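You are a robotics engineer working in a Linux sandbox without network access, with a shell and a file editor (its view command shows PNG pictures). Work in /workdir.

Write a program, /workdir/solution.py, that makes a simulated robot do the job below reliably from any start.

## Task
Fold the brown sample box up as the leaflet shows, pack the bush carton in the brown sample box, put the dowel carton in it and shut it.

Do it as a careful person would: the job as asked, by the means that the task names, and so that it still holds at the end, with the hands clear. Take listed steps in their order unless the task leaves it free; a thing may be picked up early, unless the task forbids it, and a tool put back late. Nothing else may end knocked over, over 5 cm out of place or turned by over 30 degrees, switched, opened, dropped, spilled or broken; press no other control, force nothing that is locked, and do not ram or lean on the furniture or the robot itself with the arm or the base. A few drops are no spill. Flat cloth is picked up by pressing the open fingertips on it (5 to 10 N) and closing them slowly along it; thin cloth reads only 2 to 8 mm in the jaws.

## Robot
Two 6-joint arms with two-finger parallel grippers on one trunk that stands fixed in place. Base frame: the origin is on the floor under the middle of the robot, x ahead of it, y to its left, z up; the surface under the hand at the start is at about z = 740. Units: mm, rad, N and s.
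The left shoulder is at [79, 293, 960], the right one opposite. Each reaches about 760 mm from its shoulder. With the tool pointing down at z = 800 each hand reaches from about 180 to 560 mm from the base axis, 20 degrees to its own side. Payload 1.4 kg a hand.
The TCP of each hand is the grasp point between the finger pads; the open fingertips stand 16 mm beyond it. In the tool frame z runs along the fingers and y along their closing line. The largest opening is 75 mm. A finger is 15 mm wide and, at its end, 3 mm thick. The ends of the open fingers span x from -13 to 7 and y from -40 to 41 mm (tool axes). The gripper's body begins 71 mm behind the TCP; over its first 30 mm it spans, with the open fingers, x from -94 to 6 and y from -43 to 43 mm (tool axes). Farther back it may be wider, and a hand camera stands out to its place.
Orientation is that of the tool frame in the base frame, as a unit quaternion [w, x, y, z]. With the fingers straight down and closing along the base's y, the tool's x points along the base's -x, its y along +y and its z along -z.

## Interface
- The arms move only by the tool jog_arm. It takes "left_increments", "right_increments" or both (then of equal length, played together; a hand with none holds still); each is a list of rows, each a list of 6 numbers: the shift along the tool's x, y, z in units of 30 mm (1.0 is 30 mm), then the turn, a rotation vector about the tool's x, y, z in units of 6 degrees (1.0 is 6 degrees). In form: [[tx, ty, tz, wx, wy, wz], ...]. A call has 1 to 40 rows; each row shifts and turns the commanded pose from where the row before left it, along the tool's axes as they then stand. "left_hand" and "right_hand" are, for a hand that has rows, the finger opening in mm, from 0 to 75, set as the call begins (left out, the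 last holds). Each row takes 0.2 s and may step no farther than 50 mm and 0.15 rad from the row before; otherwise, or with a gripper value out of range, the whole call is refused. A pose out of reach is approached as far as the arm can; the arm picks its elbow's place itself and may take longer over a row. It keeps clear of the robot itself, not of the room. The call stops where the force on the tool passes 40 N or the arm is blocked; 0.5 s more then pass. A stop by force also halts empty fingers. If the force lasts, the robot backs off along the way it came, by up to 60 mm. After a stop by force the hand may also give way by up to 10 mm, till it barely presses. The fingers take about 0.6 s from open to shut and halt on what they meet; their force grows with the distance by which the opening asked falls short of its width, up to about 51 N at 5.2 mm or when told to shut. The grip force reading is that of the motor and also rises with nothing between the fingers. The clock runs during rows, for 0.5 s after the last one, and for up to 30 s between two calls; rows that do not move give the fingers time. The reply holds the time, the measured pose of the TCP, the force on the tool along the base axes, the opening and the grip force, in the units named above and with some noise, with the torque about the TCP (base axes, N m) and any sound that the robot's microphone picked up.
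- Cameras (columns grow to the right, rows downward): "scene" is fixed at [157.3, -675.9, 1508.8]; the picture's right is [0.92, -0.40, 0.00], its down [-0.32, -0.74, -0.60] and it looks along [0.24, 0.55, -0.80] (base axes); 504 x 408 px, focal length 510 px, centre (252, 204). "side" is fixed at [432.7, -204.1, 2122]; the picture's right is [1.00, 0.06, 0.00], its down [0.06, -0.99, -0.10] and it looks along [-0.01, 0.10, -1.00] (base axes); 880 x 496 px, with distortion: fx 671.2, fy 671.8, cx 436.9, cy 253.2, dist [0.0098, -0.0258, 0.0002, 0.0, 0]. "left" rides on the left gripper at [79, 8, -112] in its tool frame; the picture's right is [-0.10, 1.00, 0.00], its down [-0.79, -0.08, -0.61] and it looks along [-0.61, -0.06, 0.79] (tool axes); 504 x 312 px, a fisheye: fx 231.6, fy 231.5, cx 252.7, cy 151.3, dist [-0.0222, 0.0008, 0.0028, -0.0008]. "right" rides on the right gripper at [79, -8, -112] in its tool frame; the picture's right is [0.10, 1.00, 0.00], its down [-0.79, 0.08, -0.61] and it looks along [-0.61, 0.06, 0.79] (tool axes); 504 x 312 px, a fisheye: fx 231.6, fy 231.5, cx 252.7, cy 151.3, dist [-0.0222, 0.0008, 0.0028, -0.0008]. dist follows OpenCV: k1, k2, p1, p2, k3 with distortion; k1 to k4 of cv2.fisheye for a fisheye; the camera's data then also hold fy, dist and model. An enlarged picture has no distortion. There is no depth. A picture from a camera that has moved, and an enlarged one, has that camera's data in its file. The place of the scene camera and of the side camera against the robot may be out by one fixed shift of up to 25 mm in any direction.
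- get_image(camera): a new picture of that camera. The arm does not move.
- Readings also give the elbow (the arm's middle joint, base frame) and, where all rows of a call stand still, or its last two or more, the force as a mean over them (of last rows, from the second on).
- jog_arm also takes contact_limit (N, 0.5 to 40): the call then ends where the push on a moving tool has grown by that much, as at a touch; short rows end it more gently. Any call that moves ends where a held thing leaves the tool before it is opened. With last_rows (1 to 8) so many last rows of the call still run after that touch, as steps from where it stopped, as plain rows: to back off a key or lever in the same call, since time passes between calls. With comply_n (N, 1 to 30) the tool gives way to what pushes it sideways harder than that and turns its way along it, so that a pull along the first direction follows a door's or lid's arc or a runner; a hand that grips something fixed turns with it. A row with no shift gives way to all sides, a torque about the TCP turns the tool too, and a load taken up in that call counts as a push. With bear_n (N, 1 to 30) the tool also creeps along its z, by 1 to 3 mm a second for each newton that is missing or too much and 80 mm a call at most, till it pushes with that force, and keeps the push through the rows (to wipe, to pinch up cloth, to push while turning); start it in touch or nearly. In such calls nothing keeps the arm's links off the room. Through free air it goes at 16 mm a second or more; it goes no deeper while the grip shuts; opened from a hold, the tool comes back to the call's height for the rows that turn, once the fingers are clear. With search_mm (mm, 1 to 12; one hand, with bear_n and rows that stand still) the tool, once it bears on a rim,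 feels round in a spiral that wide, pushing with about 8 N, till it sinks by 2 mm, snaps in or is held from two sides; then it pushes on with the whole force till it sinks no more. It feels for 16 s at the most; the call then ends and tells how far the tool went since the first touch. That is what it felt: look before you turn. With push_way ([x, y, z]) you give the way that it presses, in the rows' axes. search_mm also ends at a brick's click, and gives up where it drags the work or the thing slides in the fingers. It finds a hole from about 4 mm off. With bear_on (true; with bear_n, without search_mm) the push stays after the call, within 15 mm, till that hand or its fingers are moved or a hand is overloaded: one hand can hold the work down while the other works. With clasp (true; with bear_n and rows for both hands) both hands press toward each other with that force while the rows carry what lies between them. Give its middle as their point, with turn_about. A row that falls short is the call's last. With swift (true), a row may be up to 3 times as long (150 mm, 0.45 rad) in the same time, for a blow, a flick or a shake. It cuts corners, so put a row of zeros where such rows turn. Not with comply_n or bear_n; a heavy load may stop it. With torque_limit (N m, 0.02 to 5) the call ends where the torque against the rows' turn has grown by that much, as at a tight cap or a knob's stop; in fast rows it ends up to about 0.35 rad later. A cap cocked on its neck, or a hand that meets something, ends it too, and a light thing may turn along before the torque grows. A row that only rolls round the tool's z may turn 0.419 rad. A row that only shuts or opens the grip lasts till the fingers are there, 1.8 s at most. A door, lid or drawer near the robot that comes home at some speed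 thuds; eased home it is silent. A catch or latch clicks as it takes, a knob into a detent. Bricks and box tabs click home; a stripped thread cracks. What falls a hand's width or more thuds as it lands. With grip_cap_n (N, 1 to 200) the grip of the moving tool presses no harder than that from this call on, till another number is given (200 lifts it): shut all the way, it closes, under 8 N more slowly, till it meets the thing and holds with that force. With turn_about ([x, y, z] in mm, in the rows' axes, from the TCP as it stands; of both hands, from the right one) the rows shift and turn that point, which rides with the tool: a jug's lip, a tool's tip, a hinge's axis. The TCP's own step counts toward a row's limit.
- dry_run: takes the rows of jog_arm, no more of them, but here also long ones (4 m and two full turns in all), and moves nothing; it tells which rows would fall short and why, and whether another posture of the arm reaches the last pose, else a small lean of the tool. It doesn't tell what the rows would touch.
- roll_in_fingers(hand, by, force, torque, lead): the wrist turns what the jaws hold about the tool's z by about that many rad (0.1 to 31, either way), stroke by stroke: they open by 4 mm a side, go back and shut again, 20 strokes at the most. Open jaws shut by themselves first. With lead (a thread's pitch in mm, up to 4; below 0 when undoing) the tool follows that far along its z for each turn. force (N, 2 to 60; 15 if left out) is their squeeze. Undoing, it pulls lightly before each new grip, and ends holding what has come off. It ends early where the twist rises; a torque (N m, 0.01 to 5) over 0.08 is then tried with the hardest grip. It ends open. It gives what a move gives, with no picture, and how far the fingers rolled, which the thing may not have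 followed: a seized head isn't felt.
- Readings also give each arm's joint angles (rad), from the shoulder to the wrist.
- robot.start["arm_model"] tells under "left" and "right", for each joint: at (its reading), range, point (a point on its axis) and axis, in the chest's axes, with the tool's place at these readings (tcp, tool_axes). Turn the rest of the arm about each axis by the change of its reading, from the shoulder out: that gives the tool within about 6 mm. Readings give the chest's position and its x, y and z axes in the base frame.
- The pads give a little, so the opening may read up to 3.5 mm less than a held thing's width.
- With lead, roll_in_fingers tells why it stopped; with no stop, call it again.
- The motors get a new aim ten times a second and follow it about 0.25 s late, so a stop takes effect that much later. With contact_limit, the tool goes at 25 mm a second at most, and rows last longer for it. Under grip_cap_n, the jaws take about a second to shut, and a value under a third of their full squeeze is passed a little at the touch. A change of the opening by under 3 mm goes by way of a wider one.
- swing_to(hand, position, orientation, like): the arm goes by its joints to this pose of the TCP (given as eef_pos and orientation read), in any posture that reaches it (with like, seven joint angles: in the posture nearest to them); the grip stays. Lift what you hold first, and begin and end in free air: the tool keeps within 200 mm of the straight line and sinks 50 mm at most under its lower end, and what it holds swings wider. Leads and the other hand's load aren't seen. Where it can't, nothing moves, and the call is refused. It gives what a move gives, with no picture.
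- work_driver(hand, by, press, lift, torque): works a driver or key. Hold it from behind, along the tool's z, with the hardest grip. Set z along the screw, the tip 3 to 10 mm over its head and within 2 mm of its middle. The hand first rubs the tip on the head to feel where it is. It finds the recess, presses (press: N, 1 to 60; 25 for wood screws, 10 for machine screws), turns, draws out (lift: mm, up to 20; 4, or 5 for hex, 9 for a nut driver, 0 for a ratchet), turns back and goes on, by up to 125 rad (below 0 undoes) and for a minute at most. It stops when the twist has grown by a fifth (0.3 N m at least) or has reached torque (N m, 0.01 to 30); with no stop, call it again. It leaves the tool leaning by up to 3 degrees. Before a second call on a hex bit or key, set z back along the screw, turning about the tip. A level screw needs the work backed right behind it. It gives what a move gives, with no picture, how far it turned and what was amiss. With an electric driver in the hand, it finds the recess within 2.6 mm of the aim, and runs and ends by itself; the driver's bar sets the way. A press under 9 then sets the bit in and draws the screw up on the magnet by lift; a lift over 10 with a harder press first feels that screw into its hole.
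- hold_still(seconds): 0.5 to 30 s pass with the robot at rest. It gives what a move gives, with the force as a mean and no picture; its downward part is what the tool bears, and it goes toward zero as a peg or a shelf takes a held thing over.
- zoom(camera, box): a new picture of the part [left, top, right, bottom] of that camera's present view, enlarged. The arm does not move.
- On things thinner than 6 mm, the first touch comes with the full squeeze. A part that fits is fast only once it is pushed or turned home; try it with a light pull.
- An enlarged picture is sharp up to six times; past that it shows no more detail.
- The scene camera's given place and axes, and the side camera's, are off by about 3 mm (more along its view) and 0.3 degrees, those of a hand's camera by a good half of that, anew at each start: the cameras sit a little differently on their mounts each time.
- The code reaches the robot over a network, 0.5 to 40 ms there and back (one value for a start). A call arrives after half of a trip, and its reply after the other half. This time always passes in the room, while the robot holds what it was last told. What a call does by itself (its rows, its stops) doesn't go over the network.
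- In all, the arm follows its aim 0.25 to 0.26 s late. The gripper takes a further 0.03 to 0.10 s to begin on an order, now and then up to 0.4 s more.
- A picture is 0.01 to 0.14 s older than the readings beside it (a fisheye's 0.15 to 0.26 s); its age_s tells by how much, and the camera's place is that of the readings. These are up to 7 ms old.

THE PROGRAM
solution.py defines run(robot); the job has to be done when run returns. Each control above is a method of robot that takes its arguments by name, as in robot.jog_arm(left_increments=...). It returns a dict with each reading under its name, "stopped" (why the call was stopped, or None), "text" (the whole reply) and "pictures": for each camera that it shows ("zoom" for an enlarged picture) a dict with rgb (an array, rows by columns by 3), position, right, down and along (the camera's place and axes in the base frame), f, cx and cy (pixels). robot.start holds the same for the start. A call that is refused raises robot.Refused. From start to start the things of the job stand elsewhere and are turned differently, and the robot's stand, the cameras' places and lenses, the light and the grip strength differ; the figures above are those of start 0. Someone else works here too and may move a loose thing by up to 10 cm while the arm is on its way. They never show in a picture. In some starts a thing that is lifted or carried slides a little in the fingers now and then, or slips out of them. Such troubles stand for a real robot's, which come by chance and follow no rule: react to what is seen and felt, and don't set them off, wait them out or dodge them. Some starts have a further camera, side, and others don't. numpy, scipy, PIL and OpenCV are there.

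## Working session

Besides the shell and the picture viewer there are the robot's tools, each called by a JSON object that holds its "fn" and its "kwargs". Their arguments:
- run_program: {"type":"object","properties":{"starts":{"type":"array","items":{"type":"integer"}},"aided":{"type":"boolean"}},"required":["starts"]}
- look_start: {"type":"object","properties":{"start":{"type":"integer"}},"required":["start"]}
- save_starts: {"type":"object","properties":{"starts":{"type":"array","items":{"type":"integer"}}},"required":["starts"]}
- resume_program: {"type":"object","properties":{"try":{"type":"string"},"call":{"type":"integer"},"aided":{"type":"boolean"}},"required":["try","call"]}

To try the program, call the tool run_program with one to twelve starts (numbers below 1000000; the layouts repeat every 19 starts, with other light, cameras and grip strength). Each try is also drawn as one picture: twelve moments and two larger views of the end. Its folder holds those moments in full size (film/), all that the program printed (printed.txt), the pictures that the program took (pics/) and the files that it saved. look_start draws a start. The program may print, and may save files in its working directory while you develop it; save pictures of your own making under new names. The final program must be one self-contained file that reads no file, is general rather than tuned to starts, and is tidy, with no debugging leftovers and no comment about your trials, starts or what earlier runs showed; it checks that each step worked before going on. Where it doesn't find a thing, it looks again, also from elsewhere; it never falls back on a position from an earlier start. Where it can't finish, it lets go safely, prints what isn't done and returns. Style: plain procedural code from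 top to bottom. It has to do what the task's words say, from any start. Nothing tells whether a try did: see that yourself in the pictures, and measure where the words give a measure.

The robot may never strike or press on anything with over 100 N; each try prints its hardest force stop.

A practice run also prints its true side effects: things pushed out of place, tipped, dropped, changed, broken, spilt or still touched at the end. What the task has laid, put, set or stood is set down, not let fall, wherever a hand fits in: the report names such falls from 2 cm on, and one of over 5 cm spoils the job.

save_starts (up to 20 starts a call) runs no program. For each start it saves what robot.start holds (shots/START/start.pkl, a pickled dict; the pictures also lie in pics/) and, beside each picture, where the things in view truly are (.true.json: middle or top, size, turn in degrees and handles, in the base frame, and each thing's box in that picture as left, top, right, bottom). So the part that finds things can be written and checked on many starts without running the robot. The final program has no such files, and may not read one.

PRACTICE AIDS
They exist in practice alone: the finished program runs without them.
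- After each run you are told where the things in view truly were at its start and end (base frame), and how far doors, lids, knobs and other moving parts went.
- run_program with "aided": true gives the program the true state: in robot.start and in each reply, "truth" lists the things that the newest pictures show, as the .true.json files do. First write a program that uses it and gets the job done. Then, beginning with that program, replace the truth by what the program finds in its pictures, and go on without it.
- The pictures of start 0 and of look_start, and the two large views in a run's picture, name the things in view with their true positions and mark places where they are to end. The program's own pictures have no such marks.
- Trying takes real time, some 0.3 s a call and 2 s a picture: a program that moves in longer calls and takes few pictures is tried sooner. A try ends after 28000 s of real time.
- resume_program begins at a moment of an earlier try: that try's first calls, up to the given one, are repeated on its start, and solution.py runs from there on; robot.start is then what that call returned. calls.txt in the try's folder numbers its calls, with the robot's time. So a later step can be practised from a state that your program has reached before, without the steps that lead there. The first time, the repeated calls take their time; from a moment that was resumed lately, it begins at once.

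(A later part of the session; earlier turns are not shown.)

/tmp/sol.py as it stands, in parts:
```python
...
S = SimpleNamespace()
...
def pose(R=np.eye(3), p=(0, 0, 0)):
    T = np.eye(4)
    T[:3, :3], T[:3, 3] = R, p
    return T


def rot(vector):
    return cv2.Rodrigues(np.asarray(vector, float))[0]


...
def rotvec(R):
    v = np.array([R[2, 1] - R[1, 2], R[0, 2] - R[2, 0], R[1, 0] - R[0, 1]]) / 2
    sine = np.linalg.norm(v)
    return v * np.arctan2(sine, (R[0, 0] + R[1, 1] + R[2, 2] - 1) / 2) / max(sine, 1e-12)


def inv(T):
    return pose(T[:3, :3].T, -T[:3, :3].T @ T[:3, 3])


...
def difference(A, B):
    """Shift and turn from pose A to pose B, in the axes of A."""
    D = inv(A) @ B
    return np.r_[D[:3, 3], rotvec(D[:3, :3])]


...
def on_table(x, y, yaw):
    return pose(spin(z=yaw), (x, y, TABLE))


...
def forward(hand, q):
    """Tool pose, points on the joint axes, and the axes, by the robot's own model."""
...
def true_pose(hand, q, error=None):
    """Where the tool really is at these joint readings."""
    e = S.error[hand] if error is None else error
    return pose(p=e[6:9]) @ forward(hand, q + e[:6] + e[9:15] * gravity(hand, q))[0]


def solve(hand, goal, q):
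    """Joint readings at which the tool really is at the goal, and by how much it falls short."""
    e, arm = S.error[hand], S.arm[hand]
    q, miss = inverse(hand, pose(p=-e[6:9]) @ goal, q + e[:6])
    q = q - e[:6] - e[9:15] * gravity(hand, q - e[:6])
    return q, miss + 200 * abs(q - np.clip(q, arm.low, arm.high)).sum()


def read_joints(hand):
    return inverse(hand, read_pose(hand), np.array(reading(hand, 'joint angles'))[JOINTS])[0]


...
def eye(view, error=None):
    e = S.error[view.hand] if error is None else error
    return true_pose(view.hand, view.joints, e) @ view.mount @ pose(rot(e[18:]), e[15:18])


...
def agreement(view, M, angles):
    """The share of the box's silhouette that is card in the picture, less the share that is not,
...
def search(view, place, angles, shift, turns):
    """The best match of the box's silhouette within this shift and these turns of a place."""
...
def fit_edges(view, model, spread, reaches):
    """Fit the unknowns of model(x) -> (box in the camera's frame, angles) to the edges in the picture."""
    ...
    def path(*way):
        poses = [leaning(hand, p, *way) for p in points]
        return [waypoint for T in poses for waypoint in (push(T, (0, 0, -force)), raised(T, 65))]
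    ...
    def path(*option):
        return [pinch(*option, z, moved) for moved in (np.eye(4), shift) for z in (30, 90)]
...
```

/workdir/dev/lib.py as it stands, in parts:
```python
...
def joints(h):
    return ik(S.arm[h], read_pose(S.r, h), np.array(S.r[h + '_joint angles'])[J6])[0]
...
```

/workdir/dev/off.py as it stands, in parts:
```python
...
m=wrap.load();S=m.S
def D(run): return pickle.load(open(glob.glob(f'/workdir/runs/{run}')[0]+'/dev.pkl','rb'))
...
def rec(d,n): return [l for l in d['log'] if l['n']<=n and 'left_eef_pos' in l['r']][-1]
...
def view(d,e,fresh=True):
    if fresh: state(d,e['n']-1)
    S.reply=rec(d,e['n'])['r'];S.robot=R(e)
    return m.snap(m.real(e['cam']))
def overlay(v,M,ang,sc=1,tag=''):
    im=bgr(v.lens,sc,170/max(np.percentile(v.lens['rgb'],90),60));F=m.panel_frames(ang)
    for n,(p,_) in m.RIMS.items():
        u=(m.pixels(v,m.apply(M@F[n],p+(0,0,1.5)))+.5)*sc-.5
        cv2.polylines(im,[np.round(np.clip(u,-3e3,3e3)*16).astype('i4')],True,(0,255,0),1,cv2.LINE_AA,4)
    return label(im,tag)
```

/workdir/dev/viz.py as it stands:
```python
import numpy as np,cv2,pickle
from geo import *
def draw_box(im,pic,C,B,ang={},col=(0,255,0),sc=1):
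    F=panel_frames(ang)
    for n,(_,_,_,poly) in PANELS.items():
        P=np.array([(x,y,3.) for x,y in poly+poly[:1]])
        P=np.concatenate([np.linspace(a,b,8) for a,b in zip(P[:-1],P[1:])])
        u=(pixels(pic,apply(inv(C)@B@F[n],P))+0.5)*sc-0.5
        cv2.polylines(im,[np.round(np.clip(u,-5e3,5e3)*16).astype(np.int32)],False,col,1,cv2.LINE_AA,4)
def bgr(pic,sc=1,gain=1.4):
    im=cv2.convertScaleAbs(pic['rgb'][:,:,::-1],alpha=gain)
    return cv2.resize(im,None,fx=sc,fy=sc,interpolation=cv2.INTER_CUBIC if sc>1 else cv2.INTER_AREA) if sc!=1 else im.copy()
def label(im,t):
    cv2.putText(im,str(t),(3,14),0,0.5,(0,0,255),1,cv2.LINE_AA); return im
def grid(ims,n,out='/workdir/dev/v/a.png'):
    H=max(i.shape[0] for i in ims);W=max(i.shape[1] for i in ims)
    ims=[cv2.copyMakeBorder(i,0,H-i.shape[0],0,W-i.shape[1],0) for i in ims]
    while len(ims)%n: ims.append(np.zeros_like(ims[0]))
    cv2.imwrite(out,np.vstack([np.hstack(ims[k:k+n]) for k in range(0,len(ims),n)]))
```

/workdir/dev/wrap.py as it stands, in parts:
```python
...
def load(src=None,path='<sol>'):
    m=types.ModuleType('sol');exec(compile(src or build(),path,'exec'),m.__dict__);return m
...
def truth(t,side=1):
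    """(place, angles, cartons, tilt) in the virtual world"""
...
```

```bash
cd /workdir/dev; cat ../runs/086_start55/solution.py; cat ../runs/086_start55/notes.txt | head -70; cat ../runs/086_start55/printed.txt | head -40; cat off.py | head -40
```

```text
import sys; sys.path.insert(0,'/workdir/dev')
import wrap,numpy as np
def extra(m,P):
    S=m.S
    for h in m.HANDS: m.restart(h)
    S.place=np.array([432,-16,174.7]);S.angles.update(dict.fromkeys(m.PANELS,0));S.angles.update({'far side':84,'near side':27})
def near(m,P): return m.raise_panel('near side', m.NEAR_SIDE_STATION, 82, 45, 77)
def run(robot):
    wrap.job(robot,[near,'fold_ears','fold_front'],resume=(83,197),extra=extra,fails=6)
200 t387 look r  [422 -14 175]  d[-3.   8.   0.1] nside 25/25 fside 84/66 
209 t401 look r  [371 -69 175]  d[-66.7 -46.    0.5] nside 75/25 fside 72/66 
218 t416 look r  [436 -18 174]  d[-2.3  5.  -0.1] nside 25/25 fside 65/66 
  choose carry r ('far side', (-30, 25, 1)) -117
  choose carry l ('far side', (-30, 25, -1)) -178
224 t421 look r  [435 -18 174]  d[-2.9  5.1 -0.3] nside 25/25 fside 65/66 
  choose carry r ('far side', (-30, -25, 1)) -1
  choose carry l ('far side', (-30, 25, -1)) -178
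235 t437 look r  [ 333 -112  177]  d[-106.6  -90.2    2.6] nside 95/25 fside 71/66 
244 t453 look r  [439 -18 174]  d[-0.5  3.4 -0.3] nside 24/25 fside 65/66 
247 t456 look r  [438 -13 175]  d[-1.6  8.9  0.2] nside 25/25 
  choose carry r ('far side', (-30, 25, 1)) -113
  choose carry l ('far side', (-30, 25, -1)) -177
254 t463 look r  [436 -17 174]  d[-4.   5.1 -0.3] nside 25/25 fside 65/66 
  choose carry r ('far side', (-30, -25, 1)) -5
  choose carry l ('far side', (-30, 25, -1)) -177
264 t481 look r  [449 -14 176]  d[-3.1  5.6 -0.2] nside 25/25 fside 65/66 
273 t499 look r  [398 -26 175]  d[-3.6  7.2 -0.1]  
276 t502 look r  [400 -25 175]  d[-2.   8.4 -0.1] nside 24/25 
294 t526 look r  [395 -31 174]  d[-2.6  7.2 -0. ] nside 36/36 
304 t548 look r  [400 -29 173]  d[-2.9  7.3 -0.4] nside 79/77 
322 t575 look r  [414 -33 172]  d[-3.4  7.6 -0.5] nside 82/79 
331 t592 look r  [367 -28 175]  d[-8.8  7.4  0.2]  
334 t595 look r  [375 -31 175]  d[-1.3  4.7  0.3] nside 79/79 fside 68/68 nbear -1/-1 fbear -2/-1 
347 t632 look r  [373 -31 174]  d[-1.5  5.5 -0.1] nside 79/78 fside 69/68 nbear 93/90 fbear -2/-1 
361 t665 look r  [370 -28 173]  d[-1.9  7.5  0.2] nside 79/78 fside 80/79 nbear 94/90 fbear 91/90 
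364 t671 look l  [371 -29 173]  d[-1.1  6.1  0.2] inne 1/0 
380 t693 look l  [370 -28 173]  d[-2.1  7.   0.2] inne 15/14 
397 t716 look l  [370 -27 172]  d[-1.5  6.2 -0. ] nbear 94/89 inne 28/28 
400 t722 look l  [371 -28 172]  d[-1.4  5.  -0.5] nside 78/78 fside 80/79 nfear -0/-1 ffear -1/-1 nbear 94/89 
414 t764 look l  [367 -27 172]  d[-2.1  5.1 -0. ] nside 80/nan fside 80/79 nfear 82/80 ffear -2/-1 nbear 94/89 
427 t795 look l  [368 -28 172]  d[-2.3  4.9 -0.2] nside 80/79 fside 83/nan nfear 82/80 ffear 82/81 nbear 94/89 
437 t815 look r  [359 -23 176]  d[-3.4  7.6  0.1] nbear 94/89 
462 t883 look l  [354 -28 166]  d[-2.1  5.3 -0. ] nbear 94/89 fron 47/47 inne 48/44 
472 t903 look r  [361 -18 176]  d[-2.4  9.3 -0.2] nbear 94/89 inne 48/44 
511 t996 look l  [362 -23 176]  d[-1.3  4.6 -0. ] nbear 94/89 fron 88/90 
carry: the right hand cannot reach its goal
  [226] ['carry', 'travel'] stopped in row 24 (right hand): the force on the tool passed its limit at 40 N (the readings are from after the stop); the commanded pose is now the measured one
carry: stopped in row 24 (right hand): the force on the tool passed its limit at 40 N (the readings are from after the stop); the commanded pose is now the measured one
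  [227] ['attempt', 'retreat'] stopped in row 1 (right hand): the force on the tool passed its limit at 40 N (the readings are from after the stop); the commanded pose is now the measured one
could not draw back: stopped in row 1 (right hand): the force on the tool passed its limit at 40 N (the readings are from after the stop); the commanded pose is now the measured one
  [230] ['attempt', 'retreat'] stopped in row 2 (right hand): the force on the tool passed its limit at 40 N (the readings are from after the stop); the commanded pose is now the measured one
could not draw back: stopped in row 2 (right hand): the force on the tool passed its limit at 40 N (the readings are from after the stop); the commanded pose is now the measured one
  [232] ['attempt', 'retreat'] stopped in row 5 (right hand): the force on the tool passed its limit at 40 N (the readings are from after the stop); the commanded pose is now the measured one
could not draw back: stopped in row 5 (right hand): the force on the tool passed its limit at 40 N (the readings are from after the stop); the commanded pose is now the measured one
carry: the right hand cannot reach its goal
  [256] ['carry', 'travel'] stopped in row 28 (right hand): the force on the tool passed its limit at 40 N (the readings are from after the stop); the commanded pose is now the measured one
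carry: stopped in row 28 (right hand): the force on the tool passed its limit at 40 N (the readings are from after the stop); the commanded pose is now the measured one
  [259] ['attempt', 'retreat'] stopped in row 2 (right hand): the force on the tool passed its limit at 40 N (the readings are from after the stop); the commanded pose is now the measured one
could not draw back: stopped in row 2 (right hand): the force on the tool passed its limit at 40 N (the readings are from after the stop); the commanded pose is now the measured one
  [261] ['attempt', 'retreat'] stopped in row 5 (right hand): the force on the tool passed its limit at 40 N (the readings are from after the stop); the commanded pose is now the measured one
could not draw back: stopped in row 5 (right hand): the force on the tool passed its limit at 40 N (the readings are from after the stop); the commanded pose is now the measured one
== near True call 322 t575 [417 -40 173]
== fold_ears True call 427 t795 [370 -32 172]
  [504] ['roll_front', 'lock_front'] heard: click, click
== fold_front True call 511 t996 [363 -27 176]
wall 493 near side:89 far side:89 near front ear:90 far front ear:90 near back ear:89 far back ear:89 front:90 top:80 inner:100 back:0 near wing:0 flap:0
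"""offline: rebuild views from a logged run"""
import wrap,pickle,glob,numpy as np,copy,time,cv2
from viz import grid,label,bgr
m=wrap.load();S=m.S
def D(run): return pickle.load(open(glob.glob(f'/workdir/runs/{run}')[0]+'/dev.pkl','rb'))
class R:
    def __init__(s,e): s.e=e
    def get_image(s,camera): return {'pictures':{camera:s.e['pic']}}
def rec(d,n): return [l for l in d['log'] if l['n']<=n and 'left_eef_pos' in l['r']][-1]
def state(d,n):
    vars(S).update(copy.deepcopy(d['hist'][n]));S.reply=rec(d,n)['r']
def view(d,e,fresh=True):
    if fresh: state(d,e['n']-1)
    S.reply=rec(d,e['n'])['r'];S.robot=R(e)
    return m.snap(m.real(e['cam']))
def overlay(v,M,ang,sc=1,tag=''):
    im=bgr(v.lens,sc,170/max(np.percentile(v.lens['rgb'],90),60));F=m.panel_frames(ang)
    for n,(p,_) in m.RIMS.items():
        u=(m.pixels(v,m.apply(M@F[n],p+(0,0,1.5)))+.5)*sc-.5
        cv2.polylines(im,[np.round(np.clip(u,-3e3,3e3)*16).astype('i4')],True,(0,255,0),1,cv2.LINE_AA,4)
    return label(im,tag)
```

```bash
cd /workdir/dev; python3 - <<'E'
import pickle,numpy as np
np.set_printoptions(suppress=True,linewidth=220,precision=2)
d=pickle.load(open('/workdir/runs/086_start55/dev.pkl','rb'))
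L={e['n']:e for e in d['log']}
for n in list(range(198,240)):
    e=L[n];r=e['r']
    if 'time_s' not in r: print(n,e['name'],e['args'],r['text'][:150].replace('\n','|'));continue
    print(n,[s for s in e['stack'] if s not in('attempt','move','play','call')][-3:],list(e['args'].values()),round(r['time_s'],2),np.array(r['right_eef_pos']),np.array(r['right_joint angles'])[[0,1,3,4,5,6]],(r['stopped'] or '')[:30])
for p in d['pics']:
    if p['n']<240: print(p['n'],p['cam'],p['pic'].get('age_s'),np.array(p['pic']['position']))
E
```

```text
198 ['raise_panel', 'rest', 'travel'] [1] 384.5 [341.8 -51.4 950.6] [0.73 0.41 1.44 1.12 1.59 0.02] 
199 ['find_box', 'glance', 'travel'] [11, 75.0, 200] 387.2 [287.3 -23.6 850.4] [ 0.96  0.46  1.77  0.79  1.6  -0.53] 
200 get_image {'camera': 'right'} taken
201 ['carry', 'rest', 'travel'] [1] 388.3 [287.3 -23.6 850.4] [ 0.96  0.46  1.77  0.79  1.6  -0.53] 
202 ['bring_to', 'carry', 'travel'] [10, 52.0, 200] 390.9 [516.6 -29.9 853. ] [ 0.53  1.11  0.62  1.22  1.33 -0.95] 
203 ['raise_panel', 'bring_to', 'carry'] [4] 392.2 [506.  -37.1 771.8] [ 0.52  1.18  0.8   1.04  1.33 -0.95] 
204 ['bring_to', 'carry', 'fingers'] [1, 0.0, 20] 395.9 [510.8 -33.8 780.6] [ 0.52  1.17  0.8   1.03  1.32 -0.96] 
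205 ['bring_to', 'carry', 'fingers'] [1, 0.0, 200] 396.7 [510.8 -33.8 780.6] [ 0.52  1.17  0.8   1.03  1.32 -0.96] 
206 ['raise_panel', 'bring_to', 'carry'] [3] 398.0 [524.  -28.3 845.6] [ 0.52  1.16  0.56  1.22  1.32 -0.96] 
207 ['overlook', 'rest', 'travel'] [1] 398.7 [523.3 -28.6 843.2] [ 0.52  1.16  0.57  1.21  1.32 -0.96] 
208 ['bring_to', 'overlook', 'travel'] [10, 75.0, 200] 401.2 [372.4 -51.7 955.3] [0.68 0.5  1.28 1.18 1.59 0.02] 
209 get_image {'camera': 'right'} taken
210 ['carry', 'rest', 'travel'] [1] 402.4 [373.2 -50.8 955.3] [0.68 0.5  1.28 1.18 1.59 0.02] 
211 ['bring_to', 'carry', 'travel'] [10, 52.0, 200] 405.1 [474.9 -99.9 839.6] [ 0.33  0.87  1.16  1.07  1.   -1.11] 
212 ['raise_panel', 'bring_to', 'carry'] [4] 406.5 [473.9 -98.4 783. ] [ 0.33  0.94  1.26  0.9   1.   -1.1 ] 
213 ['bring_to', 'carry', 'fingers'] [1, 0.0, 20] 410.2 [471.4 -99.7 779. ] [ 0.33  0.95  1.26  0.9   1.   -1.11] 
214 ['bring_to', 'carry', 'fingers'] [1, 0.0, 200] 411.0 [471.5 -99.7 779. ] [ 0.33  0.95  1.26  0.9   1.   -1.11] 
215 ['raise_panel', 'bring_to', 'carry'] [3] 412.1 [ 474.2 -100.1  835.6] [ 0.33  0.89  1.15  1.09  1.   -1.11] 
216 ['overlook', 'rest', 'travel'] [1] 412.8 [474.1 -99.8 835.2] [ 0.33  0.89  1.15  1.09  1.   -1.11] 
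217 ['bring_to', 'overlook', 'travel'] [11, 75.0, 200] 415.5 [320.8 -49.8 949.5] [0.77 0.35 1.51 1.1  1.59 0.03] 
218 get_image {'camera': 'right'} taken
219 ['carry', 'rest', 'travel'] [1] 416.8 [320.8 -49.8 949.4] [0.77 0.35 1.51 1.1  1.59 0.03] 
220 ['raise_panel', 'bring_to', 'retreat'] [2] 417.8 [321.  -82.5 948.6] [ 0.71  0.27  1.63  1.07  1.59 -0.03] 
221 ['raise_panel', 'bring_to', 'retreat'] [2] 418.7 [320.9 -82.4 948.5] [ 0.71  0.27  1.63  1.07  1.59 -0.03] 
222 ['overlook', 'rest', 'travel'] [1] 419.4 [320.9 -82.5 948.6] [ 0.71  0.27  1.63  1.07  1.59 -0.03] 
223 ['bring_to', 'overlook', 'travel'] [4, 75.0, 200] 420.8 [378.1 -52.8 953.1] [0.67 0.48 1.31 1.13 1.6  0.02] 
224 get_image {'camera': 'right'} taken
225 ['carry', 'rest', 'travel'] [1] 421.9 [378.2 -52.9 953.1] [0.67 0.48 1.31 1.13 1.6  0.02] 
226 ['bring_to', 'carry', 'travel'] [32, 52.0, 200] 427.2 [559.8   3.4 860. ] [0.36 1.23 0.52 1.08 1.16 1.37] stopped in row 24 (right hand)
227 ['raise_panel', 'bring_to', 'retreat'] [2] 427.9 [541.5  -4.1 833.8] [0.36 1.25 0.58 1.12 1.16 1.37] stopped in row 1 (right hand):
228 ['raise_panel', 'bring_to', 'retreat'] [2] 428.8 [539.7  -4.7 827.5] [0.36 1.26 0.58 1.12 1.16 1.37] 
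229 ['bring_to', 'retreat', 'fingers'] [1, 60.0, 200] 429.7 [536.3  -6.2 827. ] [0.36 1.24 0.61 1.11 1.16 1.37] 
230 ['raise_panel', 'bring_to', 'retreat'] [6] 430.6 [539.9 -10.7 828.6] [0.35 1.23 0.63 1.1  1.16 1.36] stopped in row 2 (right hand):
231 ['bring_to', 'retreat', 'fingers'] [1, 60.1, 200] 431.3 [526.8 -15.9 804.5] [0.35 1.3  0.58 1.17 1.16 1.36] 
232 ['raise_panel', 'bring_to', 'retreat'] [7] 432.8 [543.6 -11.1 836.7] [0.35 1.24 0.58 1.13 1.16 1.36] stopped in row 5 (right hand):
233 ['overlook', 'rest', 'travel'] [1] 433.5 [540.6 -13.2 835. ] [0.35 1.24 0.58 1.15 1.16 1.36] 
234 ['bring_to', 'overlook', 'travel'] [13, 75.0, 200] 436.6 [380.9 -54.3 968.7] [0.66 0.5  1.22 1.21 1.6  0.03] 
235 get_image {'camera': 'right'} taken
236 ['carry', 'rest', 'travel'] [1] 439.6 [381.4 -53.7 966.2] [0.66 0.5  1.23 1.2  1.6  0.03] 
237 ['bring_to', 'carry', 'travel'] [11, 52.0, 200] 442.3 [ 442.2 -141.5  841. ] [ 0.26  0.72  1.42  1.04  1.   -1.24] 
238 ['raise_panel', 'bring_to', 'carry'] [4] 443.6 [ 441.9 -140.4  782.3] [ 0.26  0.83  1.49  0.87  1.   -1.24] 
239 ['bring_to', 'carry', 'fingers'] [1, 0.0, 20] 447.3 [ 440.3 -140.   780.3] [ 0.27  0.83  1.5   0.87  1.   -1.24] 
200 right 0.217 [ 278.2 -110.4  956. ]
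209 right 0.22 [ 298.2 -114.9 1051.7]
218 right 0.198 [ 252.7 -118.5 1046.7]
224 right 0.212 [ 300.5 -117.2 1046.2]
235 right 0.209 [ 303.1 -116.9 1062.5]
```

```bash
cd /workdir/dev; cat > /tmp/v1.py <<'E'
import sys;sys.path.insert(0,'/workdir/dev')
from off import *
d=D('086_start55');ims=[]
L={e['n']:e for e in d['log']}
for e in d['pics']:
    if e['n'] in (209,224,235,244):
        v=view(d,e)
        tr=rec(d,e['n'])['r'].get('truth')
        p,a,c,_=wrap.truth(tr,S.side)
        M=m.inv(m.eye(v))@m.on_table(*p);ang={**dict.fromkeys(m.PANELS,0),**a}
        print(e['n'],p.round(1),np.round(m.eye(v)[:3,3]),np.round(m.eye(v)[:3,2],3),np.round(e['pic']['along'],3),m.agreement(v,M,ang), S.side)
        ims.append(overlay(v,M,ang,1.5,str(e['n'])))
cv2.imwrite('v/a.png',grid(ims,2))
E
python3 /tmp/v1.py
```

```text
209 [438.2 -22.8 174.4] [ 303. -126. 1061.] [ 0.497  0.453 -0.74 ] [ 0.558  0.492 -0.669] 0.16037625783870496 1
224 [438.2 -22.8 174.4] [ 305. -129. 1054.] [ 0.522  0.459 -0.718] [ 0.582  0.496 -0.645] 0.9638610128197691 1
235 [439.6 -21.8 174.6] [ 307. -128. 1071.] [ 0.523  0.448 -0.725] [ 0.584  0.485 -0.652] -0.014495895926901037 1
244 [439.6 -21.8 174.6] [ 224. -140. 1051.] [ 0.416  0.534 -0.736] [ 0.47   0.583 -0.663] 0.9391883053175486 1Traceback (most recent call last):
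  File "/tmp/v1.py", line 13, in <module>
    cv2.imwrite('v/a.png',grid(ims,2))
    ~~~~~~~~~~~^^^^^^^^^^^^^^^^^^^^^^^
cv2.error: OpenCV(4.12.0) /io/opencv/modules/imgcodecs/src/loadsave.cpp:1146: error: (-215:Assertion failed) !_img.empty() in function 'imwrite'
```

View /workdir/dev/v/a.png

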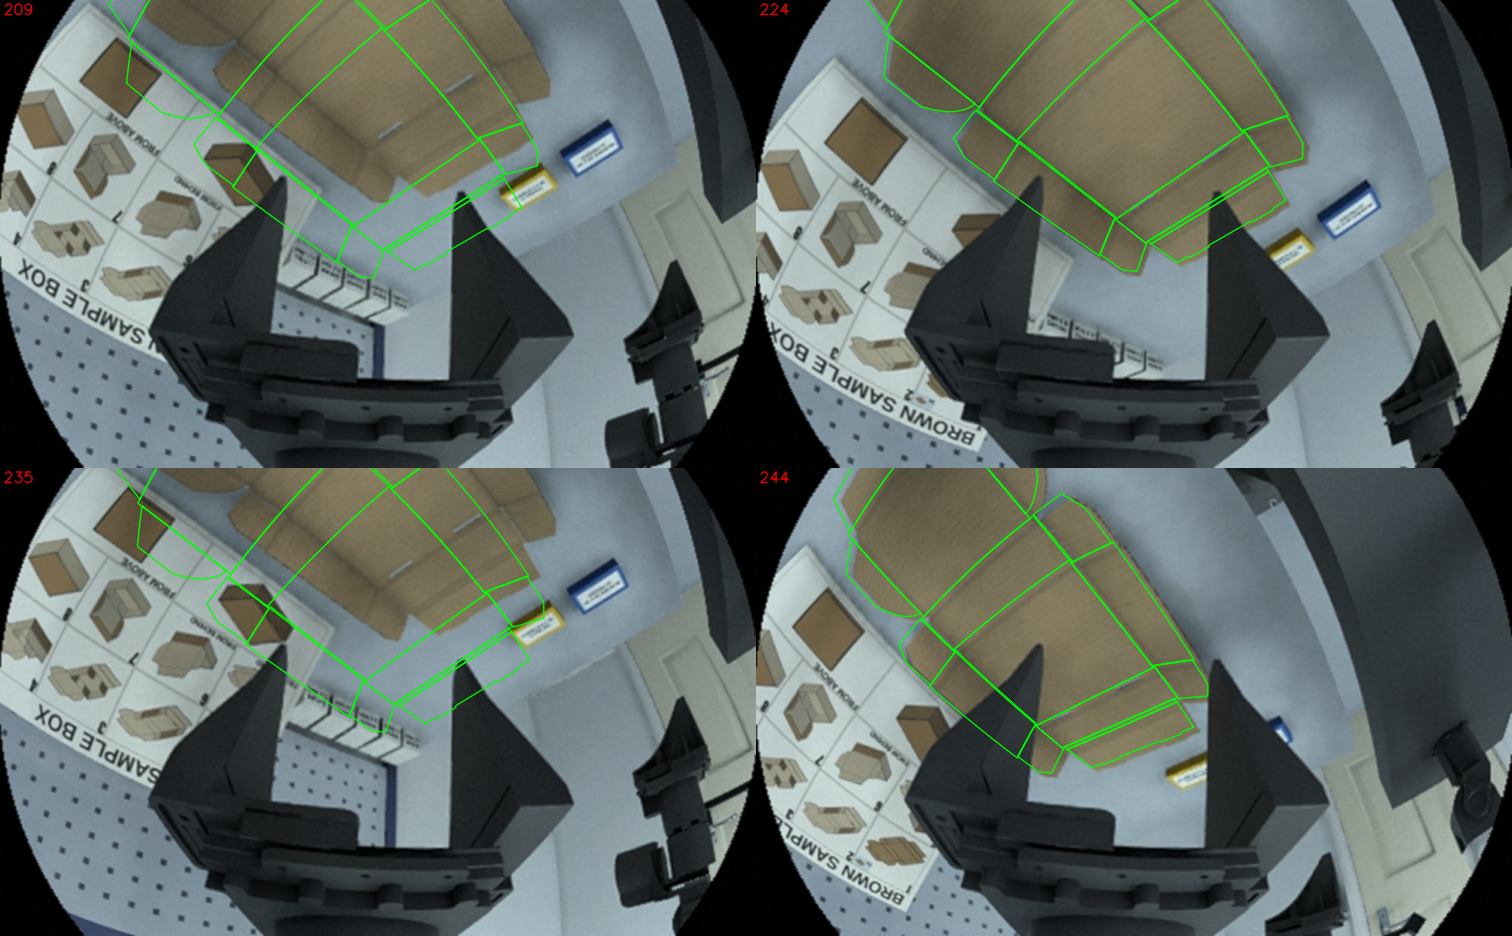

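```bash
cd /workdir/dev; cat > /tmp/v1.py <<'E'
import sys;sys.path.insert(0,'/workdir/dev')
from off import *
from scipy.optimize import minimize
d=D('086_start55');ims=[]
for e in d['pics']:
    if e['n'] in (209,235,224):
        v=view(d,e)
        tr=rec(d,e['n'])['r'].get('truth')
        p,a,c,_=wrap.truth(tr,S.side)
        ang={**dict.fromkeys(m.PANELS,0),**a}
        pl=m.search(v,p,ang,200,range(-12,13,3))
        rough=m.inv(m.on_table(*pl))@m.eye(v)
        def model(x): return m.inv(rough@m.pose(m.rot(x[3:]),x[:3])),ang
        x,cov,cnt=m.fit_edges(v,model,np.array([40,40,40,.15,.15,.15]),(20,16,16,10,10,6,6,3,3))
        cam=m.on_table(*p)@m.inv(model(x)[0])
        tool=cam@m.inv(m.inv(m.true_pose('right',v.joints))@m.eye(v))
        q,miss=m.solve('right',tool,v.joints)
        print(e['n'],cnt,round(m.agreement(v,*model(x)),2),'cam',cam[:3,3].round(),'read',m.eye(v)[:3,3].round(),'turn',np.degrees(m.difference(m.eye(v),cam)[3:]).round(1),'q',q.round(2),v.joints.round(2))
E
python3 /tmp/v1.py
python3 - <<'E'
import glob,re,numpy as np
n=0
for f in sorted(glob.glob('/workdir/runs/0[78]*/notes.txt')):
    for l in open(f):
        r=re.search(r'look (\w) (False)? *\[.*?\] +d\[(.*?)\]',l)
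        if r:
            n+=1
            dd=np.array(r[3].split(),float)
            if np.hypot(*dd[:2])>22 or r[2]: print(f.split('/')[-2],l.strip()[:120])
print(n)
E
```

```text
209 62 0.83 cam [ 395.   52. 1075.] read [ 303. -126. 1061.] turn [ 10.2 -14.2   0.6] q [0.8  1.05 0.54 1.56 1.77 0.31] [0.68 0.5  1.28 1.18 1.59 0.02]
224 187 0.99 cam [ 307. -132. 1054.] read [ 305. -129. 1054.] turn [ 0.5 -0.3 -0.5] q [0.66 0.49 1.32 1.13 1.61 0.01] [0.67 0.48 1.32 1.13 1.6  0.02]
235 66 0.78 cam [ 416. -103. 1033.] read [ 307. -128. 1071.] turn [-9.3  6.2  1.8] q [ 0.56  1.03  0.4   1.36  1.46 -0.1 ] [0.66 0.5  1.22 1.21 1.6  0.03]
071_start14 725 t1234 look l  [371  13 177]  d[ 2.6 38.4 -0.5] fron 14/0
074_start0 733 t1225 look l  [376 -38 176]  d[ -5.2 -85.3  -1.4] nbear 93/89 back 88/nan lid 26/41 flap 45/71
074_start0 739 t1239 look l  [375 -23 177]  d[ -5.8 -70.4  -1. ] nbear 93/89 back 90/56 lid 27/45 flap 40/70
074_start0 765 t1272 look l  [374 -31 176]  d[ -7.5 -81.8  -1.1] back 88/nan lid 26/40 flap 40/71
074_start0 771 t1286 look l  [374 -34 176]  d[ -8.1 -84.6  -1.5] back 90/58 lid 33/46 flap 42/70
074_start0 797 t1318 look l  [376 -32 175]  d[ -6.8 -83.3  -1.8] back 87/nan lid 31/40 flap 42/72
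074_start0 803 t1331 look l  [374 -38 176]  d[ -9.9 -92.   -1.1] back 90/57 lid 33/46 flap 42/70
074_start0 829 t1364 look l False [373 -44 176]  d[-10.3 127.7  -2.6] back 90/22 lid 33/86 flap 42/70
074_start0 832 t1370 look r False [373 -44 176]  d[ 7.1 24.7 17.8] back 90/15 lid 33/50 flap 42/71
074_start0 835 t1375 look l False [373 -44 176]  d[ 7.1 24.5 17.6] back 90/15 lid 33/50 flap 42/71
074_start0 838 t1379 look r False [373 -44 176]  d[ 7.1 24.7 17.8] back 90/15 lid 33/50 flap 42/71
074_start0 841 t1384 look l False [373 -44 176]  d[ 7.1 24.5 17.6] back 90/15 lid 33/50 flap 42/71
074_start0 846 t1389 look l False [373 -44 176]  d[ 8.5 18.2 14.9] back 90/-0 lid 33/64 flap 42/71
074_start0 849 t1395 look r False [373 -44 176]  d[ 56.7 -90.9  17.4] back 90/29 lid 33/80 flap 42/70 tilt13
074_start0 852 t1399 look l False [373 -44 176]  d[ 56.7 -91.3  17.4] back 90/15 lid 33/51 flap 42/70
074_start0 855 t1404 look r False [373 -44 176]  d[ 56.7 -91.3  17.4] back 90/15 lid 33/51 flap 42/70
074_start0 858 t1408 look l False [373 -44 176]  d[ 57.  -91.2  17.2] back 90/15 lid 33/51 flap 42/70
074_start0 863 t1414 look l False [373 -44 176]  d[ 56.7 -91.3  17.4] back 90/15 lid 33/51 flap 42/70
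074_start18 806 t1352 look l  [373 -34 177]  d[ -3.  -38.1  -2.6] lid 51/40 flap 72/48
074_start18 840 t1401 look l False [393  31 177]  d[ -11.7 -141.7   -1. ] lid 54/21 nwing 80/75 flap 72/74
074_start18 846 t1410 look l  [506 108 176]  d[102.  -93.6  -0.4] back 89/67 lid 40/39 nwing 80/75
074_start2 401 t714 look l False [370 -29 176]  d[-37.   72.9   5.9] nbear 92/88 fron 50/36 inne 48/58
074_start3 774 t1332 look l  [375 -30 176]  d[ -4.  -40.3  -2. ] lid 50/39 flap 71/53
074_start3 790 t1352 look l  [376 -34 177]  d[-10.  -48.2   1.1] nbear 93/89 back 82/41 lid 3/21
074_start3 796 t1365 look l  [378 -54 177]  d[ -7.9 -96.9  -0.4] nbear 93/89 back 90/71 lid 31/30 flap 69/62
074_start3 819 t1407 look l  [385 -50 169]  d[  -7.4 -133.3   -7.6] nbear 93/89 back 91/38 lid 3/18 fwing 89/82
074_start3 825 t1420 look l  [ 361 -186  173]  d[-31.8  90.9  -3.8] nbear 93/89 back 90/4 lid 54/38 fwing 89/82 flap 83/69
074_start3 832 t1430 look l  [ 381 -177  176]  d[-11.8  99.4  -0.8] nbear 93/89 back 88/4 lid 54/27 fwing 89/82 flap 83/54
074_start3 842 t1452 look r False [372  -8 177]  d[-110.4  119.4   25.4] nbear 93/89 back 88/5 lid 54/18 fwing 89/82 flap 83/63
074_start3 845 t1457 look l False [372  -8 177]  d[-110.3  119.4   25.4] nbear 93/89 back 88/5 lid 54/18 fwing 89/82 flap 83/63
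074_start3 848 t1462 look r False [372  -8 177]  d[-110.4  119.4   25.4] nbear 93/89 back 88/5 lid 54/18 fwing 89/82 flap 83/63
074_start3 851 t1467 look l False [372  -8 177]  d[-110.3  119.4   25.4] nbear 93/89 back 88/5 lid 54/18 fwing 89/82 flap 83/63
074_start3 856 t1472 look l  [380  40 151]  d[-102.7  167.4   -0.7] nbear 93/89 back 74/5 lid 93/18 fwing 89/82 flap 83/63
074_start3 866 t1493 look r  [381  30 175]  d[ -15.5 -175.     0.6] nbear 93/89 lid 93/8 fwing 89/82 flap 83/63
074_start3 876 t1509 look r False [372  -8 177]  d[ -9.8 177.    0. ] nbear 93/89 back 74/2 lid 93/7 fwing 89/82 flap 83/63
074_start3 879 t1514 look l False [372  -8 177]  d[ -9.8 177.    0.1] nbear 93/89 back 74/2 lid 93/7
074_start3 882 t1518 look r False [372  -8 177]  d[ -9.7 176.8   0.1] nbear 93/89 lid 93/7 fwing 89/82 flap 83/63
074_start3 885 t1524 look l False [372  -8 177]  d[ -9.8 177.2   0. ] nbear 93/89 back 74/2 lid 93/7 fwing 89/82 flap 83/63
074_start3 890 t1529 look l  [363 -44 177]  d[-19.  140.9  -0.3] nbear 93/89 back 73/2 lid 92/7 fwing 89/82
074_start3 896 t1543 look l  [386 -73 176]  d[  4.  111.7  -0.5] nbear 93/89 back 90/2 lid 86/7 fwing 89/82 flap 48/63
074_start3 919 t1586 look l  [376 -51 177]  d[ -6.2 133.8   0.3] nbear 93/89 back 89/2 lid 89/7 fwing 89/82 flap 88/63
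074_start5 739 t1255 look l  [376 -26 176]  d[ -5.  -34.6  -1.7] lid 51/39 flap 72/46
074_start5 756 t1277 look l  [388 -26 176]  d[ -1.8 -47.9  -0.2] back 87/70 lid 48/52 nwing 80/76 flap 72/48
074_start5 758 t1278 look l False [388 -26 176]  d[ -11.4 -118.7   -0.5] back 87/79 lid 48/49 nwing 80/75 flap 72/48
074_start5 763 t1283 look l False [388 -26 176]  d[-14.6 -90.1   0.3] back 87/74 lid 48/51 nwing 80/75 flap 72/48
074_start5 766 t1288 look r False [388 -26 176]  d[63.6 72.9 -6.5] back 87/77 lid 48/50 nwing 80/74 flap 72/48
074_start5 769 t1293 look l False [388 -26 176]  d[64.8 73.1 -6.5] nbear 93/89 back 87/46 lid 48/26 nwing 80/74 flap 72/48
074_start5 772 t1297 look r False [388 -26 176]  d[74.4 67.9 -7. ] nbear 93/89 back 87/nan lid 48/50 nwing 80/73
074_start5 775 t1302 look l False [388 -26 176]  d[68.6 73.3 -9.6] nbear 93/89 back 87/35 lid 48/23 nwing 80/73 flap 72/48
074_start5 780 t1308 look l  [389  16 186]  d[ 70.1 115.4   0. ] nbear 93/89 back 96/31 lid 61/25 nwing 80/73 fwing 89/74 flap 72/4
074_start5 782 t1309 look l  [441  81 186]  d[ 121.9 -179.9   -0.3] nbear 93/89 back 96/46 lid 73/26 nwing 80/73 fwing 89/74 flap 6
080_start28 412 t717 look r False [395 -20 177]  d[ 1.3  3.2 -0.3] nbear 93/88 nwing 0/0
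080_start28 427 t739 look r False [393 -19 178]  d[-0.1  3.9 -0.5] nbear 93/88 nwing 14/0
080_start28 463 t792 look r False [393 -20 178]  d[0.8 2.8 0.4] nbear 93/88 nwing 34/36
080_start28 489 t839 look r False [400 -23 178]  d[ 1.8  3.5 -0.2] nbear 93/88 nwing 44/44
086_start55 209 t401 look r  [371 -69 175]  d[-66.7 -46.    0.5] nside 75/25 fside 72/66
086_start55 235 t437 look r  [ 333 -112  177]  d[-106.6  -90.2    2.6] nside 95/25 fside 71/66
1841
```

```bash
cd /workdir/dev; cat > /tmp/v1.py <<'E'
import sys;sys.path.insert(0,'/workdir/dev')
from off import *
d=D('086_start55');ims=[]
for e in d['pics']:
    if e['n'] in (209,235,218,264):
        v=view(d,e)
        tr=rec(d,e['n'])['r'].get('truth')
        p,a,c,_=wrap.truth(tr,S.side)
        ang={**dict.fromkeys(m.PANELS,0),**a}
        q1=v.joints.copy();S.reply=rec(d,e['n']-2)['r'];q0=m.read_joints('right')
        out=[]
        for t in np.linspace(0,1,21):
            v.joints=q0+t*(q1-q0);out.append(m.agreement(v,m.inv(m.eye(v))@m.on_table(*p),ang))
        print(e['n'],e['pic'].get('age_s'),q0.round(2),np.round(out,2))
        r=rec(d,e['n'])['r'];print('   ',[l for l in r['text'].split('\n') if 'right' in l and ('force' in l or 'elbow' in l)], r['text'][-200:].replace('\n','|'))
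E
python3 /tmp/v1.py
```

```text
209 0.22 [ 0.52  1.16  0.57  1.21  1.32 -0.96] [-0.23 -0.13 -0.04  0.05  0.13  0.2   0.26  0.25  0.29  0.32  0.35  0.35  0.38  0.38  0.37  0.33  0.24  0.23  0.22  0.19  0.16]
    ['right_force: [3.8, 3.8, 2.4]', 'right_gripper_force: 0.1', 'right_elbow: [174.0, -208.2, 1191.0]'] right joints allow a turn about the tool's z of: [2.094, -2.094]|chest position: [0.0, -0.1, 960.2]|chest axes: [[1.0, 0.0, 0.0], [0.0, 1.0, 0.0], [0.0, 0.0, 1.0]]|stops so far: 2, the hardest at 48 N
218 0.198 [ 0.33  0.89  1.14  1.09  1.   -1.11] [0.07 0.19 0.29 0.37 0.42 0.44 0.46 0.48 0.51 0.48 0.5  0.52 0.54 0.56 0.59 0.69 0.72 0.78 0.83 0.89 0.95]
    ['right_force: [1.4, 2.1, 1.0]', 'right_gripper_force: 0.1', 'right_elbow: [140.0, -222.2, 1207.9]'] right joints allow a turn about the tool's z of: [2.094, -2.094]|chest position: [0.0, -0.1, 960.2]|chest axes: [[1.0, 0.0, 0.0], [0.0, 1.0, 0.0], [0.0, 0.0, 1.0]]|stops so far: 2, the hardest at 48 N
235 0.209 [0.35 1.24 0.57 1.15 1.16 1.36] [-0.35 -0.28 -0.21 -0.17 -0.17 -0.13 -0.1  -0.06 -0.04 -0.02 -0.02 -0.03 -0.03 -0.    0.02  0.02 -0.02 -0.01 -0.    0.02 -0.01]
    ['right_force: [5.7, 3.5, 3.9]', 'right_gripper_force: 0.1', 'right_elbow: [175.9, -210.0, 1190.9]'] right joints allow a turn about the tool's z of: [2.094, -2.094]|chest position: [0.0, -0.1, 960.2]|chest axes: [[1.0, 0.0, 0.0], [0.0, 1.0, 0.0], [0.0, 0.0, 1.0]]|stops so far: 6, the hardest at 48 N
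264 0.206 [0.31 1.27 0.58 1.14 1.08 1.56] [-0.08  0.02  0.08  0.13  0.19  0.25  0.29  0.29  0.32  0.33  0.37  0.34  0.35  0.37  0.44  0.52  0.57  0.62  0.69  0.78  0.97]
    ['right_force: [6.3, 5.2, 2.5]', 'right_gripper_force: 0.1', 'right_elbow: [177.0, -209.0, 1191.2]'] right joints allow a turn about the tool's z of: [2.094, -2.094]|chest position: [0.0, -0.1, 960.2]|chest axes: [[1.0, 0.0, 0.0], [0.0, 1.0, 0.0], [0.0, 0.0, 1.0]]|stops so far: 9, the hardest at 48 N
```

```bash
cd /workdir/dev; cat > /tmp/v1.py <<'E'
import sys;sys.path.insert(0,'/workdir/dev')
from off import *
from scipy.optimize import least_squares
d=D('086_start55');V={}
for e in d['pics']:
    if e['n'] in (209,235,224): V[e['n']]=view(d,e)
def rays(v,p):
    L=v.lens;K=np.array([[L['f'],0,L['cx']-.5],[0,L['fy'],L['cy']-.5],[0,0,1]])
    u=cv2.fisheye.undistortPoints(p[:,None].astype('f8'),K,np.array(L['dist'],float))[:,0]
    r=np.c_[u,np.ones(len(u))];return r/np.linalg.norm(r,axis=1,keepdims=True)
sift=cv2.SIFT_create(contrastThreshold=.01)
def feat(v): return sift.detectAndCompute(cv2.resize(cv2.cvtColor(v.lens['rgb'].astype('u1'),cv2.COLOR_RGB2GRAY),None,fx=2,fy=2),None)
k0,d0=feat(V[224])
for n in (209,235):
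    k1,d1=feat(V[n]);ms=[a for a,b in cv2.BFMatcher().knnMatch(d0,d1,2) if a.distance<.7*b.distance]
    p0=np.array([k0[a.queryIdx].pt for a in ms])/2;p1=np.array([k1[a.trainIdx].pt for a in ms])/2
    k=np.linalg.norm(p0-p1,axis=1)>5;p0,p1=p0[k],p1[k]
    r0,r1=rays(V[224],p0),rays(V[n],p1)
    f=least_squares(lambda x:(r0@m.rot(x).T-r1).ravel(),np.zeros(3),loss='cauchy',f_scale=.01)
    res=np.degrees(np.linalg.norm(f.fun.reshape(-1,3),axis=1))
    print(n,len(p0),'rot',np.degrees(f.x).round(1),'resid deg',np.percentile(res,[25,50,75,90]).round(2),'expected',np.degrees(m.difference(m.eye(V[n]),m.eye(V[224]))[3:]).round(1))
    R=m.eye(V[224])[:3,:3]@m.rot(f.x).T;w=m.rotvec(R@m.eye(V[n])[:3,:3].T);print('  world turn',np.degrees(w).round(1),'axes',m.forward('right',V[n].joints)[2].round(2).tolist())
E
python3 /tmp/v1.py; sed -n 270,285p ../runs/086_start55/calls.txt | cut -c1-200; ls ../runs/086_start55 ../runs/086_start55/pics | head -40
```

```text
209 334 rot [11.1  1.3  3.5] resid deg [0.16 0.3  1.75 5.25] expected [-1.8 -0.7  0.1]
  world turn [  5.9 -12.1   1.1] axes [[0.0, 0.0, 1.0], [-0.63, 0.78, 0.0], [-0.63, 0.78, -0.0], [-0.63, 0.78, -0.0], [-0.77, -0.62, -0.18], [0.15, 0.1, -0.98]]
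235 292 rot [15.8  4.1  4.1] resid deg [0.19 0.33 4.58 8.81] expected [-0.5  0.5 -0.9]
  world turn [  6.2 -16.2   1.2] axes [[0.0, 0.0, 1.0], [-0.61, 0.79, -0.0], [-0.61, 0.79, 0.0], [-0.61, 0.79, 0.0], [-0.77, -0.6, -0.2], [0.18, 0.1, -0.98]]
270 388.3 s jog_arm
271 390.9 s jog_arm
272 392.2 s jog_arm
273 395.9 s jog_arm
274 396.7 s jog_arm
275 398.0 s jog_arm
276 398.7 s jog_arm
277 401.2 s jog_arm
278 401.2 s get_image
279 402.4 s jog_arm
280 405.1 s jog_arm
281 406.5 s jog_arm
282 410.2 s jog_arm
283 411.0 s jog_arm
284 412.1 s jog_arm
285 412.8 s jog_arm
../runs/086_start55:
calls.txt
dev.pkl
film
film.png
notes.txt
pics
printed.txt
sol.py
solution.py

../runs/086_start55/pics:
306_right.json
306_right.png
309_right.json
309_right.png
319_right.json
319_right.png
329_right.json
329_right.png
335_right.json
335_right.png
346_right.json
346_right.png
356_right.json
356_right.png
359_right.json
359_right.png
367_right.json
367_right.png
377_right.json
377_right.png
387_right.json
387_right.png
390_right.json
390_right.png
409_right.json
409_right.png
420_right.json
420_right.png
```

```bash
cd /workdir/dev; cat tr.py; python3 - <<'E'
import sys;sys.path.insert(0,'/workdir/dev')
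import pickle,numpy as np,wrap
np.set_printoptions(suppress=True,linewidth=220,precision=0)
d=pickle.load(open('/workdir/runs/086_start55/dev.pkl','rb'))
for e in d['log']:
    if 438<=e['n']<=495 and 'truth' in e['r']:
        p,a,c,t=wrap.truth(e['r']['truth'])
        print(e['n'],[s for s in e['stack'] if s not in('attempt','move','play','call','wait','sweep')][-1],None if p is None else p.round(),{k:round(a[k]) for k in('front','top','inner','near front ear','far front ear','near side','far side') if k in a}.values(),t,round(e['r']['left_width']))
E
```

```text
"""trace of a run: tr.py RUN first last  (true angles that changed, tips, width, grip)"""
import sys
from off import *
d=D(sys.argv[1]);a,b=int(sys.argv[2]),int(sys.argv[3]);last={};lp=None
def short(n): return ''.join(w[0] for w in n.split()[:-1])+n.split()[-1][:4]
for l in d['log']:
    if l['n'] not in d['hist'] : continue
    side=d['hist'][l['n']].get('side',1)
    p,ang,c,tilt=wrap.truth(l['r'].get('truth'),side)
    if a<=l['n']<=b and l['name']!='get_image':
        state(d,l['n']);out=[]
        for h in m.HANDS:
            if m.real(h)+'_increments' in l['args']:
                T=m.where(h);B=m.on_table(*(S.place));w=m.reading(h,'width')
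                tp=m.apply(m.inv(B)@T,[(0,-w/2,16),(0,w/2,16)]).round().astype(int)
                out.append(f"{h[0]} {tp[0]}{tp[1] if w>3 else ''} w{w:.0f} G{m.reading(h,'gripper_force'):.0f} F{np.linalg.norm(m.reading(h,'force')):.0f}")
        ch=' '.join(f'{short(k)}:{v:.0f}' for k,v in ang.items() if abs(v-last.get(k,0))>=1.5)
        mv='' if p is None or (lp is not None and abs(p-lp).max()<1.5) else str(p.round().astype(int))
        if mv: lp=p
        print(l['n'],[f for f in l['stack'] if f not in('move','play','wait','attempt')][-1],*out,ch,mv,f'tilt{tilt:.0f}'*(tilt>1.5),(l['r'].get('stopped') or '')[:60])
        last.update({k:v for k,v in ang.items() if abs(v-last.get(k,0))>=1.5})
    elif l['n']<a: last.update(ang)
438 travel [362. -30. 176.] dict_values([0, 0, 28, 80, 81, 79, 82]) 0 0
439 travel [362. -30. 176.] dict_values([0, 0, 28, 80, 81, 79, 82]) 0 0
440 hold_down [362. -30. 176.] dict_values([0, 0, 28, 80, 81, 79, 82]) 0 0
441 sweep_front [362. -30. 176.] dict_values([34, 13, 59, 80, 81, 79, 82]) 0 0
442 sweep_front [362. -31. 176.] dict_values([35, 12, 59, 80, 81, 79, 82]) 0 0
443 sweep_front [362. -31. 177.] dict_values([84, 2, 33, 88, 88, 77, 80]) 0 0
444 sweep_front [362. -31. 177.] dict_values([85, 2, 33, 88, 88, 77, 80]) 0 0
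445 cage_front [362. -31. 177.] dict_values([84, 3, 36, 88, 88, 77, 80]) 0 0
446 cage_front [362. -31. 177.] dict_values([84, 5, 46, 88, 88, 77, 80]) 0 60
447 cage_front [362. -31. 177.] dict_values([85, 5, 43, 88, 88, 77, 80]) 0 60
448 cage_front [362. -31. 177.] dict_values([90, 5, 44, 90, 90, 77, 80]) 0 43
449 cage_front [362. -31. 177.] dict_values([93, 13, 69, 102, 105, 77, 80]) 0 43
450 cage_front [362. -31. 177.] dict_values([93, 13, 70, 102, 105, 77, 80]) 0 43
451 cage_front [362. -31. 177.] dict_values([91, 7, 56, 95, 96, 77, 79]) 0 43
452 cage_front [362. -31. 177.] dict_values([92, 11, 73, 100, 102, 77, 79]) 0 43
453 cage_front [362. -31. 177.] dict_values([92, 11, 77, 100, 102, 78, 79]) 0 43
454 cage_front [362. -31. 177.] dict_values([92, 11, 79, 100, 102, 78, 79]) 0 43
455 cage_front [362. -31. 177.] dict_values([92, 12, 81, 100, 101, 79, 79]) 0 43
456 cage_front [362. -31. 177.] dict_values([92, 12, 83, 100, 101, 79, 80]) 0 43
457 roll_front [362. -31. 177.] dict_values([92, 9, 78, 97, 97, 80, 80]) 0 60
458 roll_front [362. -31. 177.] dict_values([62, 1, 49, 83, 83, 80, 80]) 0 60
459 lift_off [361. -31. 177.] dict_values([62, 1, 49, 83, 83, 80, 80]) 0 60
460 travel [361. -32. 177.] dict_values([62, 1, 49, 82, 83, 80, 80]) 0 60
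461 travel [356. -34. 166.] dict_values([47, 1, 44, 80, 81, 80, 80]) 0 75Traceback (most recent call last):
  File "<stdin>", line 8, in <module>
KeyError: 'left_width'
```

```bash
cd /workdir/dev; python3 - <<'E'
import sys;sys.path.insert(0,'/workdir/dev')
import pickle,numpy as np,wrap,glob
for f in sorted(glob.glob('/workdir/runs/07[56]_*/dev.pkl')+glob.glob('/workdir/runs/080_*/dev.pkl')):
    d=pickle.load(open(f,'rb'));side=d['hist'][max(d['hist'])]['side']
    rows=[];last=None
    for e in d['log']:
        if 'roll_front' in e['stack'] and 'truth' in e['r']:
            k=[s for s in e['stack'] if s in('sweep_front','cage_front','lock_front','roll_front')][-1]
            p,a,c,t=wrap.truth(e['r']['truth'],side)
            if k!=last and k!='roll_front': rows.append(k[:4]+':'+'/'.join(str(round(a.get(n,-99))) for n in('front','top','inner'))+(' s'+'/'.join(str(round(a.get(n,-99))) for n in('near side','far side','near front ear','far front ear')) if k[0]=='s' else ''))
            last=k
    print(f.split('/')[-2],*rows)
E
for f in /workdir/runs/082_*; do echo $f $(tail -1 $f/calls.txt) $(wc -l < $f/printed.txt); done
```

```text
075_start0 swee:32/12/71 s84/83/80/82 cage:84/2/42 lock:90/19/117
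075_start18 swee:35/11/72 s83/82/80/80 cage:86/2/42 lock:90/25/116
075_start3 swee:38/12/57 s81/82/81/81 cage:87/2/34 lock:90/15/117
075_start5 swee:38/12/57 s81/82/80/82 cage:86/2/36 lock:90/16/116
080_start28 swee:30/13/65 s82/81/80/81 cage:85/2/39 lock:90/17/117
080_start29 swee:44/7/43 s82/83/81/82 cage:85/3/35 lock:90/17/117
080_start30 swee:30/12/76 s83/84/79/82 cage:85/2/43 lock:90/19/116
080_start31 swee:38/12/59 s82/80/80/82 cage:86/2/36 lock:90/13/117
080_start32 swee:34/12/68 s83/81/80/81 cage:87/2/38 lock:90/15/118
080_start33 swee:32/12/69 s84/83/81/82 cage:85/2/39 lock:90/25/114
080_start34 swee:31/13/66 s84/82/80/81 cage:85/2/38 lock:90/18/117
080_start42 swee:34/10/67 s84/82/81/81 cage:85/2/39 lock:90/26/116
/workdir/runs/082_start38 668 1114.1 s jog_arm 1
/workdir/runs/082_start39 686 1193.9 s jog_arm 2
/workdir/runs/082_start40 626 1108.1 s jog_arm 3
/workdir/runs/082_start41 664 1180.0 s jog_arm 1
/workdir/runs/082_start43 662 1152.7 s jog_arm 3
/workdir/runs/082_start45 645 1122.7 s jog_arm 1
/workdir/runs/082_start46 670 1149.3 s jog_arm 5
/workdir/runs/082_start53 676 1178.9 s jog_arm 1
/workdir/runs/082_start54 725 1229.2 s jog_arm 4
/workdir/runs/082_start55 1340 2175.8 s jog_arm 6
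/workdir/runs/082_start56 747 1275.6 s jog_arm 2
/workdir/runs/082_start61 644 1139.5 s jog_arm 1
```

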